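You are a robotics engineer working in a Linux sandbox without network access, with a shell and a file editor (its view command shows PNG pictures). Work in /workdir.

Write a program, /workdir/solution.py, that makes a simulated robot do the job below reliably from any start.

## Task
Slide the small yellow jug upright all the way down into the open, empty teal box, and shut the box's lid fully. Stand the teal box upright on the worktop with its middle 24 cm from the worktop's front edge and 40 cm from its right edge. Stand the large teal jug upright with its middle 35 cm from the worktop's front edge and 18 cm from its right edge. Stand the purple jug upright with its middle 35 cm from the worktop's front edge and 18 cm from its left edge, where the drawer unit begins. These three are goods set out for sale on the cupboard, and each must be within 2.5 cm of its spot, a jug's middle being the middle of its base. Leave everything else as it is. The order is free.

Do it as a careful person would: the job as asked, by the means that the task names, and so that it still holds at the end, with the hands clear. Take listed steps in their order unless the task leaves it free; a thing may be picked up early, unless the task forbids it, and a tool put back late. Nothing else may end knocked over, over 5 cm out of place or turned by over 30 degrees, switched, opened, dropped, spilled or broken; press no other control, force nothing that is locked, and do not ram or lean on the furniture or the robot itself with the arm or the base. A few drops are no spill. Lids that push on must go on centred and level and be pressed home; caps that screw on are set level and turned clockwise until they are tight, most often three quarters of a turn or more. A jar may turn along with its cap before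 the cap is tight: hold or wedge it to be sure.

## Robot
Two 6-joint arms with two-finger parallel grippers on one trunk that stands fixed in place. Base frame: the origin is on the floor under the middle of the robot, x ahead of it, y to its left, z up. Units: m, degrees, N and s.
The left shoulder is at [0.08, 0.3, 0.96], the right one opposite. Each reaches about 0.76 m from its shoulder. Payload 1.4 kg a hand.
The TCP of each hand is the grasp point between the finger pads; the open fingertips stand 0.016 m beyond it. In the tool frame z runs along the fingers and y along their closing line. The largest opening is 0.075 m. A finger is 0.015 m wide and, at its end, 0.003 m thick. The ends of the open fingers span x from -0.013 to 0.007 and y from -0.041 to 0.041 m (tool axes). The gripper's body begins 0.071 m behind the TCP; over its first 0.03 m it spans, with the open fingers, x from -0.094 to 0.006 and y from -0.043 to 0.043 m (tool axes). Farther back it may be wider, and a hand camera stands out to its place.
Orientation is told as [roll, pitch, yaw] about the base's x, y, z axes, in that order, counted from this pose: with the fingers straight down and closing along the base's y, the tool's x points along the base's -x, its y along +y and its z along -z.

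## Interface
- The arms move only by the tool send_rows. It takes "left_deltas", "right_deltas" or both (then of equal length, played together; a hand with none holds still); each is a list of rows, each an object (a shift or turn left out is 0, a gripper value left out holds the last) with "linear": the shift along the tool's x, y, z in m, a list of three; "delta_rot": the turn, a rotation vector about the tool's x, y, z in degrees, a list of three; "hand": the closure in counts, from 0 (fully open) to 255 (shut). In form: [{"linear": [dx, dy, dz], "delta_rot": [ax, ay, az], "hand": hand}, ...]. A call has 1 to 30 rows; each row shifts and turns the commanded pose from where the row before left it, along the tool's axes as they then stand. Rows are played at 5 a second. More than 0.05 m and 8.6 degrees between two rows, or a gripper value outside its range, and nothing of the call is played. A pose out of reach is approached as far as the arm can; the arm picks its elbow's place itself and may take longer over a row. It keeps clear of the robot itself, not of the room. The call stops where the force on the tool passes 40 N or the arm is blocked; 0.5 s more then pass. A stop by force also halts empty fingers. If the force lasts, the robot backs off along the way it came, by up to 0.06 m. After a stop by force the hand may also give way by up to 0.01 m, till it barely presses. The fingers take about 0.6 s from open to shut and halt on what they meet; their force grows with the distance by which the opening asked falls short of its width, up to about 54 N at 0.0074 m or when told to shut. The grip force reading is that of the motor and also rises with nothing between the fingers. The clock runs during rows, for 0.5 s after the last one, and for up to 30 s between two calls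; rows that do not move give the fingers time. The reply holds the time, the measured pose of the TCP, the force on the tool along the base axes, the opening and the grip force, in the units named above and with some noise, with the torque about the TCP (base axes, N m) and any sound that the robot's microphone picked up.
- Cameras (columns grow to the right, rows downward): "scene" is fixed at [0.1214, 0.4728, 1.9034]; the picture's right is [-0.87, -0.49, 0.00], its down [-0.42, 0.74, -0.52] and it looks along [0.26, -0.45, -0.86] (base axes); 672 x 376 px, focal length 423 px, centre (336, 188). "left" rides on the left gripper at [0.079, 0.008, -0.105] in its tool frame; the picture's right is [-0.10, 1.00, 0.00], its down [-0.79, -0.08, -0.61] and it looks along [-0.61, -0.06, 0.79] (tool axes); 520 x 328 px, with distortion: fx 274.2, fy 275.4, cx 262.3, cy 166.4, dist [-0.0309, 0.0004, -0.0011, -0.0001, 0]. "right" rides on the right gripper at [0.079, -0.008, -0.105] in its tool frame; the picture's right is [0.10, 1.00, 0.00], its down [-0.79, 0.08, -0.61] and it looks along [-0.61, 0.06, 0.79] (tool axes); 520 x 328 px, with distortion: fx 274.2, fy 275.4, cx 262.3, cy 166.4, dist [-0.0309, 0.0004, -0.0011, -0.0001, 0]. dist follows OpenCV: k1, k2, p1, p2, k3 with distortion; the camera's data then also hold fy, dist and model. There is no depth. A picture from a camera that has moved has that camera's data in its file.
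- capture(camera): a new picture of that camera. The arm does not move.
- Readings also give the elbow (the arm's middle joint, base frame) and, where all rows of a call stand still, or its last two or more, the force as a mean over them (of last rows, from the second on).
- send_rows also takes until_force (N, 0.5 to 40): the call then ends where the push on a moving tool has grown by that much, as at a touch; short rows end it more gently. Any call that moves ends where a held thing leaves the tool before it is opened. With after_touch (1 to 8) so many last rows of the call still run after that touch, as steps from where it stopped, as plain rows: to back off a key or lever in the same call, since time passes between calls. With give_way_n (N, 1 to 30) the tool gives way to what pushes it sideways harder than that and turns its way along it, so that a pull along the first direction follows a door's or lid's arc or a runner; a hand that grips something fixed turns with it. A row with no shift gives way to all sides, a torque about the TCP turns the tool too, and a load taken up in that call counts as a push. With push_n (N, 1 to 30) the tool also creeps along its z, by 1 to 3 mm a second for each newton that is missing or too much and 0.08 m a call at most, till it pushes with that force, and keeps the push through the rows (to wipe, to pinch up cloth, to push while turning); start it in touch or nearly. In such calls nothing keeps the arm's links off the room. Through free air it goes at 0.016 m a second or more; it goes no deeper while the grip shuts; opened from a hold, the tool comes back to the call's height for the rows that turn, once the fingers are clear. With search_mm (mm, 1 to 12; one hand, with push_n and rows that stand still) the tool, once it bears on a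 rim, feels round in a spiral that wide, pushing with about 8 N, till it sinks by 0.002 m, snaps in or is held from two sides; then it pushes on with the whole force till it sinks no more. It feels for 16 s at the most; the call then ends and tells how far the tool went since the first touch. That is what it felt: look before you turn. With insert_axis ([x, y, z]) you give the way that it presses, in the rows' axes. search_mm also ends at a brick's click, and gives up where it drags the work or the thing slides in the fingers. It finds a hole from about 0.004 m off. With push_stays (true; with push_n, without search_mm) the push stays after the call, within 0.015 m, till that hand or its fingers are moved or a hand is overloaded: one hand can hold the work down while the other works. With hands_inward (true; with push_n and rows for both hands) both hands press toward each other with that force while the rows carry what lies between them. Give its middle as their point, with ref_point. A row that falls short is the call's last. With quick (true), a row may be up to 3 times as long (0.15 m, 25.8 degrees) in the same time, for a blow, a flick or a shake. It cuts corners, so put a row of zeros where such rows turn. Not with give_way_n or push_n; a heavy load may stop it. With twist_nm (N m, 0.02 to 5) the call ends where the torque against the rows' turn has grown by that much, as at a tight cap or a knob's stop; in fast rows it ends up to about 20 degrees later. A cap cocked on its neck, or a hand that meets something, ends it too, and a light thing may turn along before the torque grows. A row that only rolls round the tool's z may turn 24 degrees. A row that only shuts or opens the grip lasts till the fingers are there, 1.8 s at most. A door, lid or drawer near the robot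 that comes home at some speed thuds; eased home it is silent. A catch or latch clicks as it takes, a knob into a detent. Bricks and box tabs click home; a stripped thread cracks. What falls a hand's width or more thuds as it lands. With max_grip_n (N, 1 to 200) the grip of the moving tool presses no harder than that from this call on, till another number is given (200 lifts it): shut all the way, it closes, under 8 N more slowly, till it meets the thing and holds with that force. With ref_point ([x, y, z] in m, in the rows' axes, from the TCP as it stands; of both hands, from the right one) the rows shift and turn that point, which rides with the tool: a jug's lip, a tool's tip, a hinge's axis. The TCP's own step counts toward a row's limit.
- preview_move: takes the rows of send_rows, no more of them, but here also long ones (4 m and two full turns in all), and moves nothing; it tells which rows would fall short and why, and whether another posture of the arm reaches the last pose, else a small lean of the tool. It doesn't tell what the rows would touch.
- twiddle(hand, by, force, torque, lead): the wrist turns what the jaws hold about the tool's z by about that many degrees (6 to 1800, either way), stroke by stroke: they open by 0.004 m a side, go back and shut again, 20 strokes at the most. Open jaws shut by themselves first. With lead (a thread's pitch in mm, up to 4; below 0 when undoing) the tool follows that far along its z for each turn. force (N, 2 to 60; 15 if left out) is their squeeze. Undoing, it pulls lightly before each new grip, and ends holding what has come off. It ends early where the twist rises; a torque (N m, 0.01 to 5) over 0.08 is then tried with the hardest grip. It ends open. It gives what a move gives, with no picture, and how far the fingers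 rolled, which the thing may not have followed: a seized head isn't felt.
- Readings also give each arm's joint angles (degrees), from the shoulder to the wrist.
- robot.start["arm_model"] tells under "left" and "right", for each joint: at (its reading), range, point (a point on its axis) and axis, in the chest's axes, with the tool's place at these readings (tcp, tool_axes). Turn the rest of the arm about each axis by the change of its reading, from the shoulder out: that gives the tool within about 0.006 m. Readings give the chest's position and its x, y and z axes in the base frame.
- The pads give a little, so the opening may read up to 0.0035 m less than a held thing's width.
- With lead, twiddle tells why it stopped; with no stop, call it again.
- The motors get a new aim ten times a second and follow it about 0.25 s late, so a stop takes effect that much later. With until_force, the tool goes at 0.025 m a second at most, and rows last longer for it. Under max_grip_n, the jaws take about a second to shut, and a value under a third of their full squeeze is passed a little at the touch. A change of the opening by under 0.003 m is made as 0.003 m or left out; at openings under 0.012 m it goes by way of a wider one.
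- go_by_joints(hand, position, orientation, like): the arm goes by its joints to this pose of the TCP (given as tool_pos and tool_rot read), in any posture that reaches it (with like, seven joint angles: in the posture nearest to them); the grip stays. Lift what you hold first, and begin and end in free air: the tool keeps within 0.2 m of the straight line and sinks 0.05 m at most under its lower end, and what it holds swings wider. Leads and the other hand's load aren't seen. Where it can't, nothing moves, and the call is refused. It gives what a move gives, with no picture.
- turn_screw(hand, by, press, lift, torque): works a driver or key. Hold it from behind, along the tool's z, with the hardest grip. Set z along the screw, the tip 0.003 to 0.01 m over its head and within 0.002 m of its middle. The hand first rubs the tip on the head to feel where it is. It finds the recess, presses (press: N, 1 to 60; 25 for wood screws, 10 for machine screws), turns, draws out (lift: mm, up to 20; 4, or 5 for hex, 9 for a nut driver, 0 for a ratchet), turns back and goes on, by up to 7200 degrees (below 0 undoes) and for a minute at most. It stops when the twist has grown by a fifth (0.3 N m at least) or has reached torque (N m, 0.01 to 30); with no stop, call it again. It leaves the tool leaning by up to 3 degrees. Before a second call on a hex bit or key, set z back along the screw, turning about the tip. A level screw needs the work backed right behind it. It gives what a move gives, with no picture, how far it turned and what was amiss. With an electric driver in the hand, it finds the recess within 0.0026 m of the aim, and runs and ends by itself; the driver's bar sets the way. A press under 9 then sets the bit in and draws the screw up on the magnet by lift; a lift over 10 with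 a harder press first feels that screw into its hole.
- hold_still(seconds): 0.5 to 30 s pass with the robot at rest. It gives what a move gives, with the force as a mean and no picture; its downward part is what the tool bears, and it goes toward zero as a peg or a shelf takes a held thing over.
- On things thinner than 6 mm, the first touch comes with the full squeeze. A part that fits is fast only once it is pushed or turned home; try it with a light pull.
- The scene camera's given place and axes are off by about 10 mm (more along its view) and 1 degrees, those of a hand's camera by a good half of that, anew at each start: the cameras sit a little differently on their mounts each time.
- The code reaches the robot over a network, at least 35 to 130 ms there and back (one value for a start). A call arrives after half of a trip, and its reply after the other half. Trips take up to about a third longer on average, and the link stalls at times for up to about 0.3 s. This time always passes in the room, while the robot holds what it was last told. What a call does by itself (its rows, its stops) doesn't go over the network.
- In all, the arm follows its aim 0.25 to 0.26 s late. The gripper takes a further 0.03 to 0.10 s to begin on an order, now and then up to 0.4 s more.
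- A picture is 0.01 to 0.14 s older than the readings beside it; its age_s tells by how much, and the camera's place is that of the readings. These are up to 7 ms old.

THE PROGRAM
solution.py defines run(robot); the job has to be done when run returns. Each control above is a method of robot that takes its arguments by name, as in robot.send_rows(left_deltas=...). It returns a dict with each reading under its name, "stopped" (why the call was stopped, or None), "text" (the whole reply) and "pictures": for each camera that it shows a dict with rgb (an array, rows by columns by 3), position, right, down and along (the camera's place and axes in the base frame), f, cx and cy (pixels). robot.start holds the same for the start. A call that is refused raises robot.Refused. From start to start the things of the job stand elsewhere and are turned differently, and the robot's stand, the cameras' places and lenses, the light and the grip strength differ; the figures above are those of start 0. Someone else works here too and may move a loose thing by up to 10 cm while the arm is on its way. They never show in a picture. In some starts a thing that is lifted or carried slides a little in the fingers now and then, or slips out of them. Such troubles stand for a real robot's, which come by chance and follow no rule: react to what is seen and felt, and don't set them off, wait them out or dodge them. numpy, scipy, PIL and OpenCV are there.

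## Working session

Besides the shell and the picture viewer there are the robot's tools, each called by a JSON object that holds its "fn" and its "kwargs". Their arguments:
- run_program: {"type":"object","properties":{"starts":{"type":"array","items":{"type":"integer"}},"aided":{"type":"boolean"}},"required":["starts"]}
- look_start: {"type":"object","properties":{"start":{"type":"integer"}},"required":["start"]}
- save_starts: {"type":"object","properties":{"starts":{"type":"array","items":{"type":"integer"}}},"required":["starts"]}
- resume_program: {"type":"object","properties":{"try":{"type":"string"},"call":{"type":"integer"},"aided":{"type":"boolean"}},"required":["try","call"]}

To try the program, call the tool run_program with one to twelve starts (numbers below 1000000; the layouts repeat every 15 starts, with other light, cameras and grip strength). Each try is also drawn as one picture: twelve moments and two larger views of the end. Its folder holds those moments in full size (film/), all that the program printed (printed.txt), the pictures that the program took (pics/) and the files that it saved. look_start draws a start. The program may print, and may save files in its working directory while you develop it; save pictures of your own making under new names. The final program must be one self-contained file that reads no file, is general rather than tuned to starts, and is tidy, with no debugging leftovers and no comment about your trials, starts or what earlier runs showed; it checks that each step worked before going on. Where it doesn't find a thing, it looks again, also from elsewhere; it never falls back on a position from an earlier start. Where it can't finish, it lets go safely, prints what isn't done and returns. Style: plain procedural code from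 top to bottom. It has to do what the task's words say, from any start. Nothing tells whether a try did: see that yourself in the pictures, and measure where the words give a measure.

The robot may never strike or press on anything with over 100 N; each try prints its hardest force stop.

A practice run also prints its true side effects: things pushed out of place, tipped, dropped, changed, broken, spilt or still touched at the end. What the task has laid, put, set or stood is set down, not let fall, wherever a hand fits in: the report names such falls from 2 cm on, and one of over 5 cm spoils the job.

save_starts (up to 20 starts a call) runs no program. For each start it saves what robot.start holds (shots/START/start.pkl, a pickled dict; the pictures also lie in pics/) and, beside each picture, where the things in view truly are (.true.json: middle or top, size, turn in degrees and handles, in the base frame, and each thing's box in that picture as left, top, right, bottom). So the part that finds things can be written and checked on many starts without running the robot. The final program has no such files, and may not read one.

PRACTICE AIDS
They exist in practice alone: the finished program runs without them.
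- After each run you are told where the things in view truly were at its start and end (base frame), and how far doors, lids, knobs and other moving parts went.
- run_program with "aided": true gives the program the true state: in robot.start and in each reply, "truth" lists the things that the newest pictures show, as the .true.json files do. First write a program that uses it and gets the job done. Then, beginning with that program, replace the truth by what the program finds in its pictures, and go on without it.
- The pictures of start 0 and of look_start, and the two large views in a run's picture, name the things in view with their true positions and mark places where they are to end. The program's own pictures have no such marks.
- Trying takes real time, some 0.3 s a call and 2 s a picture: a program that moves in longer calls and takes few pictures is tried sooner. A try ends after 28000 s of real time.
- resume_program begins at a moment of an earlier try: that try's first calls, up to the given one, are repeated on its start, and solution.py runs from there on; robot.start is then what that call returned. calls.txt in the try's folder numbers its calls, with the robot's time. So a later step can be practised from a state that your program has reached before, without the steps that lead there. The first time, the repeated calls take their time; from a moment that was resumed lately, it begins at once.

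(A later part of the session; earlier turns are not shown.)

{"fn": "run_program", "kwargs": {"starts": [252,253,254,209,242,220,257,258,261,262]}}

```text
start 252: the program ran to its end; ended at 274 s after 200 calls; force stops 0; side effects: none; picture: runs/025_start252/film.png
truly, at the start (base frame, m): small vacuum jug middle [0.577, -0.314, 0.945], turned -66.0 degrees; small jug box middle [0.625, -0.048, 0.966], turned -180.0 degrees; store cupboard worktop top [0.648, -0.15, 0.87], turned -90.0 degrees; small jug box lid middle [0.625, -0.136, 1.103], turned to 133.6 degrees (shut 0.0, open 170.0); large vacuum jug middle [0.495, -0.486, 0.972], turned -180.0 degrees; medium vacuum jug middle [0.542, 0.187, 0.957], turned -180.0 degrees; small jug lid middle [0.57, -0.299, 1.015], turned -66.0 degrees; medium jug lid middle [0.558, 0.187, 1.04], turned 180.0 degrees; large jug lid middle [0.511, -0.486, 1.07], turned 180.0 degrees; right store cupboard door middle [0.397, -0.349, 0.491], turned to 0.0 degrees (shut 0.0, open 108.0); top supply unit drawer middle [0.582, 0.57, 0.744], slid to 0.0 (shut 0.0, open 0.445); microfibre cloth middle [0.647, 0.571, 0.873], its own corners [[0.824, 0.414, 0.873], [0.803, 0.736, 0.875], [0.48, 0.722, 0.873], [0.501, 0.4, 0.875]], 100% lying open
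truly, at the end (base frame, m): small jug box middle [0.605, -0.149, 0.966], turned -175.0 degrees; small jug box lid middle [0.605, -0.148, 1.061], turned to -0.0 degrees (shut 0.0, open 170.0); large vacuum jug middle [0.707, -0.384, 0.972], turned -142.0 degrees; medium vacuum jug middle [0.699, 0.073, 0.957], turned -177.0 degrees
truly, parts that move: small jug box lid turns from 0 (shut) to 170 (open) degrees: 133.6 at the start, -0 to 170 on the way, -0 at the end; right store cupboard door turns from 0 (shut) to 108 (open) degrees: 0 at the start, 0 to 0 on the way, 0 at the end; top supply unit drawer slides from 0 (shut) to 445 (open) mm: 0 at the start, 0 to 0 on the way, 0 at the end
Trouble: the box has been moved.
Done.

start 253: the program ran to its end; ended at 301 s after 215 calls; force stops 0; side effects: none; picture: runs/025_start253/film.png
truly, at the start (base frame, m): small vacuum jug middle [0.554, -0.193, 0.945], turned -108.0 degrees; small jug box middle [0.589, 0.075, 0.966], turned -180.0 degrees; small jug box lid middle [0.589, -0.013, 1.103], turned to 133.6 degrees (shut 0.0, open 170.0); large vacuum jug middle [0.484, -0.389, 0.972], turned -180.0 degrees; medium vacuum jug middle [0.468, 0.304, 0.957], turned -180.0 degrees; medium jug lid middle [0.484, 0.304, 1.04], turned 180.0 degrees; large jug lid middle [0.5, -0.389, 1.07], turned 180.0 degrees; small jug lid middle [0.559, -0.177, 1.015], turned -108.0 degrees; right store cupboard door middle [0.447, -0.249, 0.491], turned to 0.0 degrees (shut 0.0, open 108.0); left store cupboard door middle [0.447, 0.149, 0.491], turned to 0.0 degrees (shut 0.0, open 108.0)
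truly, at the end (base frame, m): small jug box middle [0.659, -0.046, 0.966], turned -171.0 degrees; small jug box lid middle [0.659, -0.045, 1.061], turned to -0.0 degrees (shut 0.0, open 170.0); large vacuum jug middle [0.751, -0.276, 0.972], turned -170.0 degrees; medium vacuum jug middle [0.75, 0.174, 0.957], turned -178.0 degrees
truly, parts that move: small jug box lid turns from 0 (shut) to 170 (open) degrees: 133.6 at the start, -0 to 151.9 on the way, -0 at the end; right store cupboard door turns from 0 (shut) to 108 (open) degrees: 0 at the start, 0 to 0 on the way, 0 at the end; left store cupboard door turns from 0 (shut) to 108 (open) degrees: 0 at the start, 0 to 0 on the way, 0 at the end
Trouble: the box is 14.9 cm from its spot.
Done.

start 254: the program ran to its end; ended at 317 s after 218 calls; force stops 0; side effects: none; picture: runs/025_start254/film.png
truly, at the start (base frame, m): small vacuum jug middle [0.57, -0.142, 0.945], turned -97.0 degrees; small jug box middle [0.582, 0.012, 0.966], turned -180.0 degrees; store cupboard worktop top [0.698, -0.05, 0.87], turned -90.0 degrees; small jug box lid middle [0.582, -0.076, 1.103], turned to 133.6 degrees (shut 0.0, open 170.0); large vacuum jug middle [0.526, -0.316, 0.972], turned -180.0 degrees; medium vacuum jug middle [0.501, 0.155, 0.957], turned -180.0 degrees; large jug lid middle [0.542, -0.316, 1.07], turned 180.0 degrees; medium jug lid middle [0.517, 0.155, 1.04], turned 180.0 degrees; small jug lid middle [0.572, -0.126, 1.015], turned -97.0 degrees; right store cupboard door middle [0.447, -0.249, 0.491], turned to 0.0 degrees (shut 0.0, open 108.0); left store cupboard door middle [0.447, 0.149, 0.491], turned to 0.0 degrees (shut 0.0, open 108.0)
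truly, at the end (base frame, m): small jug box middle [0.645, -0.055, 0.966], turned -171.0 degrees; small jug box lid middle [0.645, -0.053, 1.061], turned to -0.0 degrees (shut 0.0, open 170.0); large vacuum jug middle [0.748, -0.273, 0.972], turned -179.0 degrees; medium vacuum jug middle [0.749, 0.162, 0.957], turned -179.0 degrees
truly, parts that move: small jug box lid turns from 0 (shut) to 170 (open) degrees: 133.6 at the start, -0 to 170 on the way, -0 at the end; right store cupboard door turns from 0 (shut) to 108 (open) degrees: 0 at the start, 0 to 0 on the way, 0 at the end; left store cupboard door turns from 0 (shut) to 108 (open) degrees: 0 at the start, 0 to 0 on the way, 0 at the end
Trouble: the box is not to be seen where it was set down.
Done.

start 209: the program ran to its end; ended at 342 s after 256 calls; force stops 0; side effects: none; picture: runs/025_start209/film.png
truly, at the start (base frame, m): small vacuum jug middle [0.57, -0.142, 0.945], turned -97.0 degrees; small jug box middle [0.582, 0.012, 0.966], turned -180.0 degrees; small jug box lid middle [0.582, -0.076, 1.103], turned to 133.6 degrees (shut 0.0, open 170.0); large vacuum jug middle [0.526, -0.316, 0.972], turned -180.0 degrees; medium vacuum jug middle [0.501, 0.155, 0.957], turned -180.0 degrees; medium jug lid middle [0.517, 0.155, 1.04], turned 180.0 degrees; large jug lid middle [0.542, -0.316, 1.07], turned 180.0 degrees; right store cupboard door middle [0.447, -0.249, 0.491], turned to 0.0 degrees (shut 0.0, open 108.0); left store cupboard door middle [0.447, 0.149, 0.491], turned to 0.0 degrees (shut 0.0, open 108.0)
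truly, at the end (base frame, m): small jug box middle [0.657, -0.051, 0.966], turned -169.0 degrees; small jug box lid middle [0.656, -0.05, 1.061], turned to -0.0 degrees (shut 0.0, open 170.0); large vacuum jug middle [0.747, -0.273, 0.972], turned 180.0 degrees; medium vacuum jug middle [0.745, 0.164, 0.957], turned -179.0 degrees
truly, parts that move: small jug box lid turns from 0 (shut) to 170 (open) degrees: 133.6 at the start, -0 to 161.6 on the way, -0 at the end; right store cupboard door turns from 0 (shut) to 108 (open) degrees: 0 at the start, 0 to 0 on the way, 0 at the end; left store cupboard door turns from 0 (shut) to 108 (open) degrees: 0 at the start, 0 to 0 on the way, 0 at the end
Trouble: the box is 1.6 cm from its spot.
Trouble: the box is not to be seen where it was set down.
Done.

start 242: the program ran to its end; ended at 308 s after 222 calls; force stops 0; side effects: none; picture: runs/025_start242/film.png
truly, at the start (base frame, m): small vacuum jug middle [0.552, -0.159, 0.945], turned 60.0 degrees; small jug box middle [0.589, 0.091, 0.966], turned -180.0 degrees; store cupboard worktop top [0.648, -0.05, 0.87], turned -90.0 degrees; small jug box lid middle [0.589, 0.003, 1.103], turned to 133.6 degrees (shut 0.0, open 170.0); large vacuum jug middle [0.474, -0.399, 0.972], turned -180.0 degrees; medium vacuum jug middle [0.495, 0.299, 0.957], turned -180.0 degrees; medium jug lid middle [0.511, 0.299, 1.04], turned 180.0 degrees; large jug lid middle [0.49, -0.399, 1.07], turned 180.0 degrees; small jug lid middle [0.544, -0.173, 1.015], turned 60.0 degrees; right store cupboard door middle [0.397, -0.249, 0.491], turned to 0.0 degrees (shut 0.0, open 108.0); left store cupboard door middle [0.397, 0.149, 0.491],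 turned to 0.0 degrees (shut 0.0, open 108.0)
truly, at the end (base frame, m): small jug box middle [0.602, -0.049, 0.966], turned -172.0 degrees; small jug box lid middle [0.602, -0.048, 1.061], turned to -0.0 degrees (shut 0.0, open 170.0); large vacuum jug middle [0.699, -0.277, 0.972], turned -171.0 degrees; medium vacuum jug middle [0.699, 0.171, 0.957], turned -178.0 degrees
truly, parts that move: small jug box lid turns from 0 (shut) to 170 (open) degrees: 133.6 at the start, -0 to 169.8 on the way, -0 at the end; right store cupboard door turns from 0 (shut) to 108 (open) degrees: 0 at the start, 0 to 0 on the way, 0 at the end; left store cupboard door turns from 0 (shut) to 108 (open) degrees: 0 at the start, 0 to 0 on the way, 0 at the end
Trouble: the box is not to be seen from close by.
Trouble: the box is 1.8 cm from its spot.
Done.

start 220: the program ran to its end; ended at 271 s after 187 calls; force stops 0; side effects: none; picture: runs/025_start220/film.png
truly, at the start (base frame, m): small vacuum jug middle [0.564, -0.184, 0.945], turned -86.0 degrees; small jug box middle [0.594, 0.119, 0.966], turned -180.0 degrees; small jug box lid middle [0.594, 0.031, 1.103], turned to 133.6 degrees (shut 0.0, open 170.0); large vacuum jug middle [0.518, -0.319, 0.972], turned -180.0 degrees; medium vacuum jug middle [0.468, 0.332, 0.957], turned -180.0 degrees; medium jug lid middle [0.484, 0.332, 1.04], turned 180.0 degrees; small jug lid middle [0.563, -0.168, 1.015], turned -86.0 degrees; large jug lid middle [0.534, -0.319, 1.07], turned 180.0 degrees; right store cupboard door middle [0.397, -0.199, 0.491], turned to 0.0 degrees (shut 0.0, open 108.0); left store cupboard door middle [0.397, 0.199, 0.491], turned to 0.0 degrees (shut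 0.0, open 108.0)
truly, at the end (base frame, m): small jug box middle [0.604, -0.004, 0.966], turned -176.0 degrees; small jug box lid middle [0.604, -0.003, 1.061], turned to -0.0 degrees (shut 0.0, open 170.0); large vacuum jug middle [0.709, -0.231, 0.972], turned -131.0 degrees; medium vacuum jug middle [0.697, 0.222, 0.957], turned -180.0 degrees
truly, parts that move: small jug box lid turns from 0 (shut) to 170 (open) degrees: 133.6 at the start, -0 to 170 on the way, -0 at the end; right store cupboard door turns from 0 (shut) to 108 (open) degrees: 0 at the start, 0 to 0 on the way, 0 at the end; left store cupboard door turns from 0 (shut) to 108 (open) degrees: 0 at the start, 0 to 0 on the way, 0 at the end
Done.

start 257: the program ran to its end; ended at 254 s after 183 calls; force stops 0; side effects: none; picture: runs/025_start257/film.png
truly, at the start (base frame, m): small vacuum jug middle [0.552, -0.159, 0.945], turned 60.0 degrees; small jug box middle [0.589, 0.091, 0.966], turned -180.0 degrees; small jug box lid middle [0.589, 0.003, 1.103], turned to 133.6 degrees (shut 0.0, open 170.0); large vacuum jug middle [0.474, -0.399, 0.972], turned -180.0 degrees; medium vacuum jug middle [0.495, 0.299, 0.957], turned -180.0 degrees; medium jug lid middle [0.511, 0.299, 1.04], turned 180.0 degrees; large jug lid middle [0.49, -0.399, 1.07], turned 180.0 degrees; small jug lid middle [0.544, -0.173, 1.015], turned 60.0 degrees; right store cupboard door middle [0.397, -0.249, 0.491], turned to 0.0 degrees (shut 0.0, open 108.0); left store cupboard door middle [0.397, 0.149, 0.491], turned to 0.0 degrees (shut 0.0, open 108.0)
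truly, at the end (base frame, m): small jug box middle [0.608, -0.053, 0.966], turned -176.0 degrees; small jug box lid middle [0.608, -0.052, 1.061], turned to -0.0 degrees (shut 0.0, open 170.0); large vacuum jug middle [0.7, -0.277, 0.972], turned -172.0 degrees; medium vacuum jug middle [0.701, 0.172, 0.957], turned -178.0 degrees
truly, parts that move: small jug box lid turns from 0 (shut) to 170 (open) degrees: 133.6 at the start, -0 to 168.2 on the way, -0 at the end; right store cupboard door turns from 0 (shut) to 108 (open) degrees: 0 at the start, 0 to 0 on the way, 0 at the end; left store cupboard door turns from 0 (shut) to 108 (open) degrees: 0 at the start, 0 to 0 on the way, 0 at the end
Done.

start 258: the program ran to its end; ended at 294 s after 207 calls; force stops 0; side effects: none; picture: runs/025_start258/film.png
truly, at the start (base frame, m): small vacuum jug middle [0.525, -0.003, 0.945], turned 107.0 degrees; small jug box middle [0.535, 0.15, 0.966], turned -180.0 degrees; store cupboard worktop top [0.648, -0.05, 0.87], turned -90.0 degrees; small jug box lid middle [0.535, 0.062, 1.103], turned to 133.6 degrees (shut 0.0, open 170.0); large vacuum jug middle [0.452, -0.278, 0.972], turned -180.0 degrees; medium vacuum jug middle [0.453, 0.304, 0.957], turned -180.0 degrees; medium jug lid middle [0.469, 0.304, 1.04], turned 180.0 degrees; large jug lid middle [0.468, -0.278, 1.07], turned 180.0 degrees; right store cupboard door middle [0.397, -0.249, 0.491], turned to 0.0 degrees (shut 0.0, open 108.0); top supply unit drawer middle [0.582, 0.67, 0.744], slid to 0.0 (shut 0.0, open 0.445); small jug lid middle [0.53, -0.019, 1.015], turned 107.0 degrees
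truly, at the end (base frame, m): small jug box middle [0.602, -0.049, 0.966], turned -173.0 degrees; small jug box lid middle [0.602, -0.048, 1.061], turned to -0.0 degrees (shut 0.0, open 170.0); large vacuum jug middle [0.697, -0.27, 0.972], turned 180.0 degrees; medium vacuum jug middle [0.697, 0.169, 0.957], turned -178.0 degrees
truly, parts that move: small jug box lid turns from 0 (shut) to 170 (open) degrees: 133.6 at the start, -0 to 170 on the way, -0 at the end; right store cupboard door turns from 0 (shut) to 108 (open) degrees: 0 at the start, 0 to 0 on the way, 0 at the end; top supply unit drawer slides from 0 (shut) to 445 (open) mm: 0 at the start, 0 to 0 on the way, 0 at the end
Trouble: the box is not to be seen from close by.
Trouble: the box is not to be seen from close by.
Done.

start 261: the program ran to its end; ended at 262 s after 188 calls; force stops 0; side effects: none; picture: runs/025_start261/film.png
truly, at the start (base frame, m): small vacuum jug middle [0.584, -0.166, 0.945], turned 46.0 degrees; small jug box middle [0.596, 0.008, 0.966], turned -180.0 degrees; store cupboard worktop top [0.698, -0.1, 0.87], turned -90.0 degrees; small jug box lid middle [0.596, -0.08, 1.103], turned to 133.6 degrees (shut 0.0, open 170.0); large vacuum jug middle [0.525, -0.408, 0.972], turned -180.0 degrees; medium vacuum jug middle [0.47, 0.136, 0.957], turned -180.0 degrees; medium jug lid middle [0.486, 0.136, 1.04], turned 180.0 degrees; large jug lid middle [0.541, -0.408, 1.07], turned 180.0 degrees; small jug lid middle [0.573, -0.178, 1.015], turned 46.0 degrees; right store cupboard door middle [0.447, -0.299, 0.491], turned to 0.0 degrees (shut 0.0, open 108.0)
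truly, at the end (base frame, m): small jug box middle [0.66, -0.098, 0.966], turned -176.0 degrees; small jug box lid middle [0.66, -0.097, 1.061], turned to -0.0 degrees (shut 0.0, open 170.0); large vacuum jug middle [0.749, -0.325, 0.972], turned 179.0 degrees; medium vacuum jug middle [0.747, 0.114, 0.957], turned -176.0 degrees
truly, parts that move: small jug box lid turns from 0 (shut) to 170 (open) degrees: 133.6 at the start, -0 to 170 on the way, -0 at the end; right store cupboard door turns from 0 (shut) to 108 (open) degrees: 0 at the start, 0 to 0 on the way, 0 at the end
Done.

start 262: the program ran to its end; ended at 397 s after 386 calls; force stops 0; side effects: jug box tipped; picture: runs/025_start262/film.png
truly, at the start (base frame, m): small vacuum jug middle [0.531, -0.188, 0.945], turned -3.0 degrees; small jug box middle [0.528, 0.023, 0.966], turned -180.0 degrees; store cupboard worktop top [0.648, -0.05, 0.87], turned -90.0 degrees; small jug box lid middle [0.528, -0.065, 1.103], turned to 133.6 degrees (shut 0.0, open 170.0); large vacuum jug middle [0.472, -0.374, 0.972], turned -180.0 degrees; medium vacuum jug middle [0.461, 0.288, 0.957], turned -180.0 degrees; medium jug lid middle [0.477, 0.288, 1.04], turned 180.0 degrees; small jug lid middle [0.515, -0.187, 1.015], turned -3.0 degrees; large jug lid middle [0.488, -0.374, 1.07], turned 180.0 degrees; right store cupboard door middle [0.397, -0.249, 0.491], turned to 0.0 degrees (shut 0.0, open 108.0); left store cupboard door middle [0.397, 0.149, 0.491], turned to 0.0 degrees (shut 0.0, open 108.0)
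truly, at the end (base frame, m): small jug box middle [0.242, -0.276, 0.052], turned -68.0 degrees; store cupboard worktop top [0.648, -0.05, 0.87], turned -90.0 degrees; large vacuum jug middle [0.701, -0.28, 0.972], turned -170.0 degrees; medium vacuum jug middle [0.7, 0.171, 0.957], turned -177.0 degrees
truly, parts that move: small jug box lid turns from 0 (shut) to 170 (open) degrees: 133.6 at the start, 46.6 to 170 on the way, 90 at the end; right store cupboard door turns from 0 (shut) to 108 (open) degrees: 0 at the start, 0 to 0 on the way, 0 at the end; left store cupboard door turns from 0 (shut) to 108 (open) degrees: 0 at the start, 0 to 0 on the way, 0 at the end
Trouble: the box is not to be seen where it was set down.
Trouble: the box was not found.
Trouble: the box was not found.
Trouble: the box was not found.
Trouble: the box was not found.
Trouble: the box was not found.
Trouble: the box was not found.
Trouble: the box was not found.
Trouble: the box was not found.
Trouble: the box was not found.
Trouble: the box was not found.
Trouble: the box was not found.
Not done: the box's lid is not shut; the box is not seen to stand on the worktop.
```

```bash
cd /workdir; ls; ls runs | tail -15; ls runs/025_start262; cat runs/025_start262/printed.txt | tail -40
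```

```text
build.sh
dev
exp
m0.png
m12.png
m6.png
pics
runs
shots
solution.py
src
src_old
src_v1
src_v2
src_v3
start0
tab.py
z.png
z1.png
024_start247
024_start248
024_start249
024_start250
024_start251
025_start209
025_start220
025_start242
025_start252
025_start253
025_start254
025_start257
025_start258
025_start261
025_start262
calls.txt
film
film.png
log.pkl
log.txt
pics
printed.txt
solution.py
Trouble: the box is not to be seen where it was set down.
Trouble: the box was not found.
Trouble: the box was not found.
Trouble: the box was not found.
Trouble: the box was not found.
Trouble: the box was not found.
Trouble: the box was not found.
Trouble: the box was not found.
Trouble: the box was not found.
Trouble: the box was not found.
Trouble: the box was not found.
Trouble: the box was not found.
Not done: the box's lid is not shut; the box is not seen to stand on the worktop.
```

```bash
cd /workdir; cat src/e_task.py
```

```text
# ---------------------------------------------------------------- taking hold of things
# The large jugs are too heavy to hang from their handles, so they are slid by them. The yellow jug is taken by its
# lid, the box by its left wall. For each: the fingers' opening before, the gap when it is held, and the lift.
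OPENING = {"teal": 0.075, "purple": 0.075, "yellow": 0.075, "box": 0.03}
HELD_GAP = {"teal": (0.007, 0.018), "purple": (0.007, 0.018), "yellow": (0.056, 0.068), "box": (0.001, 0.006)}
LIFT = {"teal": -0.002, "purple": -0.002, "yellow": 0.012, "box": 0.008}
TILTS = {"teal": (55, 48, 62, 40), "purple": (55, 62, 48, 40), "yellow": (45, 55, 35, 63), "box": (58, 65, 50, 40, 30)}


def grip_pose(name, heading, tilt):
    """The pose in which a hand takes hold of a thing; only the yellow jug leaves the heading free."""
    middle, facing = place_of(name)
    if name == "box":
        return pose_of(middle + about(2, facing) @ [-0.015, BOX_W - 0.001, BOX_H - 0.013], facing, tilt)
    radius, height, _ = JUGS[name]
    if name == "yellow":
        return shifted(pose_of(middle + (height - 0.001) * UP, heading, tilt), ahead=-0.003)
    return pose_of(middle + (radius + 0.021) * direction(facing) + 0.468 * height * UP, wrap(facing + 180), tilt)


def short_of(name, pose):
    """Where a hand stands just before it takes hold of a thing, and just after it has let go."""
    return shifted(pose, up=0.035, along=-0.015) if name == "box" else shifted(pose, along=-0.045)


def discomfort(gaps, room):
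    """The cost of poses that are tight or near the end of the arm's reach; infinite where they can't be taken."""
    return np.where((gaps > 0.004) & (room > 4), 2 * ramp(gaps, 0.03, 0) ** 2 + 1.5 * ramp(room, 22, 0) ** 2, np.inf)


def grip_cost(hand, name, grip):
    across = 1.5 * ramp(-SIDE[hand] * grip[1], 0.08, 0.2)
    return across + discomfort(*leeway(hand, np.array([grip, short_of(name, grip)]), name, OPENING[name])).max()


def off_handle(heading):
    """The angle between a heading and the line through the yellow jug's handle."""
    return np.abs(wrap(2 * (place_of("yellow")[1] - heading))) / 2


def holds(hand, name):
    return HELD_GAP[name][0] < finger_gap(hand) < HELD_GAP[name][1]


def check_hold(hand, name):
    if not holds(hand, name):
        raise Trouble(f"the {LABELS[name]} is not in the {hand} hand")


def look_before(hand, name, grip):
    """Bring a hand near a thing and look whether it still stands where it did."""
    middle, facing = place_of(name)
    go(hand, vantage(hand, name, 0.11, grip[3] - 12 * (name == "box"), 0.33 if name == "box" else 0.28), within=0.02)
    if name not in look(hand, at=name) and name not in look("scene"):
        raise Lost(f"the {LABELS[name]} is not to be seen")
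    if np.linalg.norm(place_of(name)[0] - middle) > 0.015 or abs(wrap(place_of(name)[1] - facing)) > 14:
        raise Trouble(f"the {LABELS[name]} has been moved")


def take_hold(hand, name, grip):
    """Reach for a thing, look once more, and shut the fingers on it."""
    grip = grip_pose(name, *grip[3:])
    if OPENING[name] < 0.07:
        set_fingers(hand, OPENING[name])
    go(hand, short_of(name, grip), 0.12)
    if name not in look(hand, at=name) and name not in look("scene"):
        raise Trouble(f"the {LABELS[name]} is not to be seen from close by")
    planned, grip = grip, grip_pose(name, *grip[3:])
    if np.linalg.norm(grip[:3] - planned[:3]) > 0.015 or grip_cost(hand, name, grip) == np.inf:
        raise Trouble(f"the {LABELS[name]} has been moved")
    settle(hand, short_of(name, grip), 0.003)
    drive(hand, [grip], 0.05)
    settle(hand, grip, 0.002)
    world["taken"] = pose_now(hand)
    set_fingers(hand, 0)
    note_hold(hand, name)
    check_hold(hand, name)
    if LIFT[name] > 0:
        drive(hand, [shifted(grip, up=LIFT[name])], 0.04)
        settle(hand, shifted(grip, up=LIFT[name]), 0.003)
        check_hold(hand, name)


def let_go(hand, name):
    """Set a held thing down where it is, open the fingers and draw back."""
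    if LIFT[name] > 0 and holds(hand, name):
        pose = pose_now(hand)
        drive(hand, [shifted(pose, up=world["taken"][2] - 0.002 - pose[2])], 0.03, ahead=0)
    relax(hand)
    set_fingers(hand, OPENING[name])
    del world["held"][name]
    set_place(name, *place_of(name), 0.005)
    drive(hand, [short_of(name, pose_now(hand))], 0.07)


# ---------------------------------------------------------------- moving things over the worktop
def heading_cost(name, headings):
    """The box is to stand lengthwise, the large jugs with their handles in front, the yellow one in line with the box."""
    if name == "box":
        return np.where(np.abs(headings) < 32, ((headings - 3) / 14) ** 2, np.inf)
    if name == "yellow":
        return np.abs(wrap(2 * (headings - 10))) / 40 + 0.3 * (np.abs(headings) < 90)
    return (wrap(headings - 180) / 30) ** 2


def plan_move(name, places, tries=4):
    """The best way to take a thing to one of these places (x, y, cost): cost, hand, grip and path; or None."""
    middle, facing = place_of(name)
    headings = [h for h in range(-80, 81, 10) if off_handle(h) < 62] if name == "yellow" else [0]
    row, spin = lattice(np.arange(len(places)), np.arange(-130, 131, 10 if name == "yellow" else 5)).T
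    goals, base = places[row.astype(int), :2], places[row.astype(int), 2] + heading_cost(name, wrap(facing + spin))
    chosen = np.argsort(base + np.abs(spin) / 300)[:400]
    goals, spin, base = goals[chosen], spin[chosen], (base + np.abs(spin) / 300)[chosen]
    options = []
    for hand in SIDE:
        for heading in headings:
            for rank, tilt in enumerate(TILTS[name]):
                grip = grip_pose(name, heading, tilt)
                cost = grip_cost(hand, name, grip) + 0.15 * rank + world["failed"].count((name, hand, tilt))
                if cost == np.inf:
                    continue
                ends = np.tile(shifted(grip, up=LIFT[name]), (len(spin), 1))
                ends[:, :2], ends[:, 3] = goals + (about(2, spin) @ (grip[:3] - middle))[:, :2], grip[3] + spin
                hold = hand, *hold_at(name, grip[:3], tool_axes(*grip[3:]))
                world["held"][name] = hold
                costs = cost + base + discomfort(*leeway(hand, ends, gap=OPENING[name]))
                costs += np.where(leeway(hand, short_of(name, ends))[1] > 2, 0, np.inf)
                del world["held"][name]
                if costs.min() < np.inf:
                    options.append((costs.min(), hold, grip, ends[costs.argmin()]))
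    for cost, hold, grip, end in sorted(options, key=lambda option: option[0])[:tries]:
        world["held"][name] = hold
        path = route(hold[0], shifted(grip, up=LIFT[name]), end, level=True, gap=HELD_GAP[name][1])
        del world["held"][name]
        if path and in_reach(hold[0], [short_of(name, grip), grip, *path]):
            return cost, hold[0], grip, path
    return None


def places_aside(other, name, places):
    """Places (x, y, cost) near by for one thing, from which it lets another be taken to the given places."""
    middle, facing = place_of(other)
    found, state = [], world["x"][SLOT[other]]
    grid = place_of("top")[0] + lattice(np.arange(0.065, 0.35, 0.03), np.linspace(0.06, WIDTH - 0.06, 24), [0])
    costs = 8 * np.linalg.norm(grid - middle, axis=1) + 0.3
    if other in ("teal", "purple"):
        for needed in (spot_of("box")[:2], loading_place()):
            costs += 2 * ramp(np.linalg.norm(grid[:, :2] - needed, axis=1), 0.2, 0.12)
        grid, costs = np.vstack([grid, spot_of(other)]), np.r_[costs, -1]
    points, sizes = thing_balls(other)
    for thing in others(other):
        gaps = (distance_to(thing, grid[:, None] + points @ about(2, facing).T) - sizes).min(1)
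        costs += np.where(gaps > 0.02, ramp(gaps, 0.04, 0.02), np.inf)
    for k in np.argsort(costs)[:np.isfinite(costs).sum()]:
        state[:2] = grid[k, :2]
        plan = plan_move(name, places, 1)
        if plan:
            found.append([*grid[k, :2], costs[k] + 2 * plan[0]])
        if len(found) == 12:
            break
    state[:2] = middle[:2]
    return np.array(found)


def make_way(name, places, spare):
    """Move aside a thing that keeps the named one from being taken to these places."""
    rest = sorted(others(name), key=lambda other: np.linalg.norm(place_of(other)[0] - place_of(name)[0]))
    for ignored, other in [([], other) for other in rest] + [(rest[1:], other) for other in rest[:1]]:
        world["known"] -= {other, *ignored}
        blocks = plan_move(name, places, 2) is not None
        world["known"].add(other)
        aside = places_aside(other, name, places) if blocks else []
        world["known"] |= set(ignored)
        if len(aside):
            return move(other, aside, spare - 1)
    raise Trouble(f"the {LABELS[name]} is out of reach")


def move(name, places, spare=2):
    """Take a thing to the best of these places (x, y, cost), first moving aside what is in the way."""
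    plan = plan_move(name, places)
    for _ in range(spare):
        if not plan:
            make_way(name, places, spare)
            plan = plan_move(name, places)
    if not plan:
        raise Trouble(f"there is no way to move the {LABELS[name]}")
    _, hand, grip, path = plan
    offset = hold_at(name, grip[:3], tool_axes(*grip[3:]))[0]
    goal = path[-1][:3] + tool_axes(*path[-1][3:]) @ offset
    look_before(hand, name, grip)
    world["failed"].append((name, hand, grip[4]))       # a grip that fails is less likely to be chosen again
    take_hold(hand, name, grip)
    path[-1][:2] = (goal - tool_axes(*path[-1][3:]) @ world["held"][name][1])[:2]
    arrived = drive(hand, path, 0.09 if name == "yellow" else 0.07)
    check_hold(hand, name)
    for _ in range(2):
        miss = (goal - place_of(name)[0])[:2]
        if arrived and np.linalg.norm(miss) > 0.004:
            drive(hand, [pose_now(hand) + np.r_[miss, 0, 0, 0]], 0.04)
    let_go(hand, name)
    world["failed"].pop()
    go_home(hand)
    if name not in look(hand, "scene", at=name) and name not in look(OTHER[hand], at=name):
        raise Lost(f"the {LABELS[name]} is not to be seen where it was set down")


def spot_of(name):
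    return place_of("top")[0] + [*SPOTS[name], 0]


def miss_of(name):
    return np.linalg.norm((place_of(name)[0] - spot_of(name))[:2])


def set_out(name):
    """Stand a thing on its spot."""
    if miss_of(name) > NEAR_ENOUGH:
        move(name, np.array([[*spot_of(name)[:2], 0]]))
    if miss_of(name) > NEAR_ENOUGH:
        raise Trouble(f"the {LABELS[name]} is {100 * miss_of(name):.1f} cm from its spot")


# ---------------------------------------------------------------- packing
def pose_in_box(height, lean):
    """The pose that holds the yellow jug, leaning by this much, with its lowest point so far over the worktop and
    all of it that is under the rim or about to be in the middle of the box."""
    _, offset, turned = world["held"]["yellow"]
    middle, facing = place_of("box")
    radius = JUGS["yellow"][0]
    outer = handle_line("yellow")
    points = np.vstack([radius * direction(np.arange(0, 360, 15)), outer + [0.006, 0, 0]])
    tilt = np.degrees(np.arctan2(-turned[0, 2], -turned[2, 2])) + lean
    points = (offset + points @ turned.T) @ tool_axes(0, tilt).T
    lift = height - points[:, 2].min()
    inside = points[points[:, 2] + lift < max(BOX_H + 0.035, height + 0.03), 0]
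    local = [-(inside.min() + inside.max()) / 2, -points[:24, 1].mean(), lift]
    return pose_of(middle + about(2, facing) @ local, facing, tilt)


def way_into_box(lean):
    """Over the rim, the arm reaches only with flat fingers, and these fit into the box only when steep: so the jug
    goes in leaning a little, and is righted on the way down."""
    return np.array([pose_in_box(height, angle) for height, angle in
                     ((BOX_H + 0.014, lean), (BOX_H - 0.025, lean), (0.135, lean / 2), (0.1, 0), (0.05, 0), (0.006, -8))])


def best_lean():
    """For the yellow jug as it is held: the cost of the easiest way into the box, and its lean."""
    leans = np.array([16, 13, 10, 7, 4])
    rooms = np.array([filled("right", way_into_box(lean), 0.063)[2].min() for lean in leans])
    costs = 2 * discomfort(1.0, rooms) + (leans / 11) ** 2
    return costs.min(), leans[costs.argmin()]


def plan_packing():
    """The best grip for the right hand to put the yellow jug into the box as they stand, or None."""
    options = []
    for heading in (h for h in range(-40, 61, 5) if off_handle(h) < 18):
        for tilt in (38, 42, 46, 50, 54):
            grip = grip_pose("yellow", heading, tilt)
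            cost = grip_cost("right", "yellow", grip) + off_handle(heading) / 15 + tilt / 12
            world["held"]["yellow"] = "right", *hold_at("yellow", grip[:3], tool_axes(*grip[3:]))
            options.append((cost + best_lean()[0], grip))
            del world["held"]["yellow"]
    cost, grip = min(options, key=lambda option: option[0], default=(np.inf, None))
    return grip if cost < np.inf else None


def loading_place():
    """Near the front edge, where both hands reach the box."""
    return np.array([max(place_of("top")[0][0] + 0.085, 0.44), -0.125])


def set_up_packing():
    """Stand the yellow jug at the front right, in line with the box, and the box beside it."""
    front, right, _ = place_of("top")[0]
    x, y = loading_place()
    stands = lattice([x, x + 0.025, x + 0.05], np.arange(y - 0.215, max(right + 0.058, y - 0.3), -0.02), [0])
    stands = np.vstack([stands, [x, right + 0.06, 1]])
    stands[:, 2] += 8 * np.linalg.norm(stands[:, :2] - [x, y - 0.255], axis=1)
    for _ in range(4):
        middle, facing = place_of("box")
        if np.linalg.norm(stands[:, :2] - place_of("yellow")[0][:2], axis=1).min() > 0.025 or off_handle(15) > 32:
            move("yellow", stands)
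        elif np.linalg.norm(middle[:2] - [x, y]) > 0.02 or abs(facing - 3) > 12:
            move("box", np.array([[x, y, 0], [x, y + 0.012, 0.5]]))
        elif plan_packing() is not None:
            return
        else:
            move("yellow", stands)
    if plan_packing() is None:
        raise Trouble("the yellow jug and the box could not be lined up")


def line_up(lean):
    """Bring the held jug over the middle of the box, by the pictures."""
    for _ in range(4):
        look("right")
        check_hold("right", "yellow")
        if not {"yellow", "box"} <= look("left") and not {"yellow", "box"} <= look("scene"):
            raise Trouble("the jug and the box are not both to be seen")
        goal = way_into_box(lean)[0]
        miss = np.abs((goal - pose_now("right"))[:3] @ about(2, goal[3]))
        if miss[0] > 0.04 or miss[1] > 0.02:
            raise Trouble("the box has been moved")
        for _ in range(4):
            if np.all(np.abs((goal - pose_now("right"))[:3] @ about(2, goal[3])) < [0.007, 0.0012, 0.006]):
                break
            drive("right", [goal], 0.04)
        if miss[1] < 0.004:
            return


def look_into_box():
    """Make sure from above that the yellow jug stands down in the box."""
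    for _ in range(2):
        middle, facing = place_of("box")
        steep, flat = (pose_of(middle + about(2, facing) @ [-0.04, 0, BOX_H + 0.055], facing, tilt) for tilt in (36, 44))
        go("right", steep if leeway("right", steep)[1] > 6 else flat, 0.1, within=0.01)
        if "box" in look("right") and shows_jug_in_box(world["views"][0]):
            world["packed"] = True
            break
    go_home("right")
    if not world["packed"]:
        raise Lost("the yellow jug is neither in the box nor to be seen elsewhere")


def slide_into_box():
    """Take the yellow jug over the box, slide it down and let it go."""
    set_up_packing()
    go("left", vantage("left", "box", 0.18, -48, 0.38), within=0.02)
    if "box" not in look("left") or not find_lid(world["views"]) or world["lid"] < 100:
        raise Trouble("the box is not seen to stand open")
    grip = plan_packing()
    if grip is None:
        raise Trouble("the box has been moved")
    look_before("right", "yellow", grip)
    take_hold("right", "yellow", grip)
    look("right", "left")
    lean = best_lean()[1]
    go("right", shifted(pose_now("right"), up=0.055), 0.06, within=0.02)
    check_hold("right", "yellow")
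    go("right", shifted(way_into_box(lean)[0], up=0.006), 0.11, within=0.008)
    for _ in range(3):
        line_up(lean)
        way, carrying = way_into_box(lean), strain("right")
        drive("right", [way[1]], 0.03)
        check_hold("right", "yellow")
        if pose_now("right")[2] < way[1][2] + 0.011:
            break
        drive("right", [way[0]], 0.04, ahead=carrying)
    else:
        raise Trouble("the jug does not go in past the box's rim")
    drive("right", way[2:5], 0.05)
    if holds("right", "yellow"):
        if pose_now("right")[2] > way[4][2] + 0.012:
            raise Trouble("the jug sticks in the box")
        drive("right", way[5:], 0.03)
    relax("right")
    set_fingers("right", 0.068)
    del world["held"]["yellow"]
    world["known"].remove("yellow")
    drive("right", [shifted(pose_now("right"), up=0.045, along=-0.01)], 0.05)
    set_place("box", *place_of("box"), 0.005)
    go_home("left")


def pack():
    """Put the yellow jug into the box. If it is nowhere to be seen, it may be in there already."""
    if "yellow" in world["known"]:
        slide_into_box()
    if not world["packed"]:
        look_into_box()


# ---------------------------------------------------------------- shutting the lid
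def pose_on_lid(angle, heading, tilt, along=-0.04, out=0.07, off=0.014):
    """Shut fingers on the lid's outer face, so far along the hinge and out from it, when the lid has this angle."""
    middle, facing = place_of("box")
    return pose_of(middle + about(2, facing) @ (HINGE + lid_axes(angle) @ [along, out, off]), facing + heading, tilt)


def way_of_lid(heading, tilt):
    """The fingers come from behind the lid, swing it over, and end on its free edge."""
    first = shifted(pose_on_lid(world["lid"], heading, tilt, off=0.04), along=-0.025)
    swing = [pose_on_lid(angle, heading, tilt) for angle in np.linspace(world["lid"], min(world["lid"], 15), 8)]
    return np.array([first, *swing, pose_on_lid(0, heading, tilt, -0.025, 0.08)])


def shut_lid():
    """Swing the lid over and press it home."""
    options = []
    for hand in SIDE:
        for heading, tilt in lattice([15, 5, 25, -10, 35], [55, 60, 65, 70, 45]):
            way = way_of_lid(heading, tilt)
            cost = discomfort(*leeway(hand, way[0], gap=0))
            world["known"].remove("box")
            cost += discomfort(*leeway(hand, way, gap=0)).max() + abs(heading - 15) / 30 + abs(tilt - 55) / 30
            world["known"].add("box")
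            options.append((cost, hand, heading, tilt))
    cost, hand, heading, tilt = min(options)
    if cost == np.inf:
        raise Trouble("the box's lid is out of reach")
    look_before(hand, "box", way_of_lid(heading, tilt)[0])
    set_fingers(hand, 0, 15)
    middle, way = place_of("box")[0], way_of_lid(heading, tilt)
    go(hand, way[0], 0.12)
    watch(OTHER[hand], "box")
    if np.linalg.norm(place_of("box")[0] - middle) > 0.01:
        raise Trouble("the box has been moved")
    if world["lid"] > 100 and miss_of("box") > NEAR_ENOUGH + 0.004:
        raise Trouble("the box is no longer on its spot")
    drive(hand, way[1:], 0.06)
    press = 0.1 if world["lid"] == AJAR else 0.065      # the soft arm presses about 1 N for each centimetre
    drive(hand, [shifted(way[-1], up=-press)], 0.02, ahead=0)
    drive(hand, [shifted(way[-1], up=0.04)], 0.05, ahead=0)
    world["lid"] = AJAR
    set_fingers(hand, 0.075)
    go(hand, vantage(hand, "box", 0.16, way[-1][3], 0.3), within=0.02)
    seen = "box" in look(hand, "scene") and find_lid(world["views"])
    if seen and world["lid"] == AJAR and not shows_slit(world["views"][0]):
        world["lid"] = 0
    go_home(hand)
    if world["lid"] > 0:
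        raise Trouble("the box's lid is not seen to be shut")


# ---------------------------------------------------------------- the job
def recover(trouble):
    """Set down what is held, bring the hands home, and look again."""
    for name, (hand, _, _) in list(world["held"].items()):
        if holds(hand, name) and pose_now(hand)[2] > world["taken"][2] + 0.03:
            if distance_to("box", place_of(name)[0] + 0.02 * UP) < 0.01:
                drive(hand, [way_into_box(10)[0]], 0.05)
            go(hand, shifted(world["taken"], up=LIFT[name]), 0.1)
        let_go(hand, name)
    for hand in SIDE:
        go_home(hand)
    if isinstance(trouble, Lost) or not set(others()) <= look("scene", "left", "right"):
        survey()


def attempt(step, needs, *arguments, tries=4):
    """Do a step, and after any trouble look again and try anew; tells whether it worked."""
    for _ in range(tries):
        try:
            if "trouble" in world:
                recover(world.pop("trouble"))
            for name in set(needs) - world["known"]:
                raise Lost(f"the {LABELS[name]} was not found")
            step(*arguments)
            return True
        except (Trouble, world["robot"].Refused) as trouble:
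            print(f"Trouble: {trouble}.")
            world["trouble"] = trouble
    return False


def finish_box():
    """The box is held by its rim, so it goes to its spot before its lid is shut."""
    if world["lid"] > 100:
        set_out("box")
    if world["lid"] > 0:
        shut_lid()


def inspect():
    """Look at everything once more, with the hands clear."""
    for hand in SIDE:
        go_home(hand)
    if not set(SPOTS) <= look("scene", "left", "right"):
        survey()
    elif world["lid"] < 100:
        find_lid(world["views"])


def undone():
    """What is still amiss, in words."""
    faults = [] if world["packed"] else ["the yellow jug is not in the box"]
    if world["lid"] > 0:
        faults.append("the box's lid is not shut")
    for name in SPOTS:
        if not {name, "top"} <= world["known"]:
            faults.append(f"the {LABELS[name]} is not seen to stand on the worktop")
        elif miss_of(name) > ALLOWED - 0.005:
            faults.append(f"the {LABELS[name]} is {100 * miss_of(name):.1f} cm from its spot")
    return faults


def run(robot):
    begin(robot)
    attempt(survey, [])
    for _ in range(2):
        attempt(set_out, ["teal"], "teal")
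        attempt(pack, ["box"])
        attempt(set_out, ["purple"], "purple")
        if world["packed"]:
            attempt(finish_box, ["box"])
        attempt(inspect, [])
        if not undone():
            print("Done.")
            return
    print("Not done: " + "; ".join(undone()) + ".")
```

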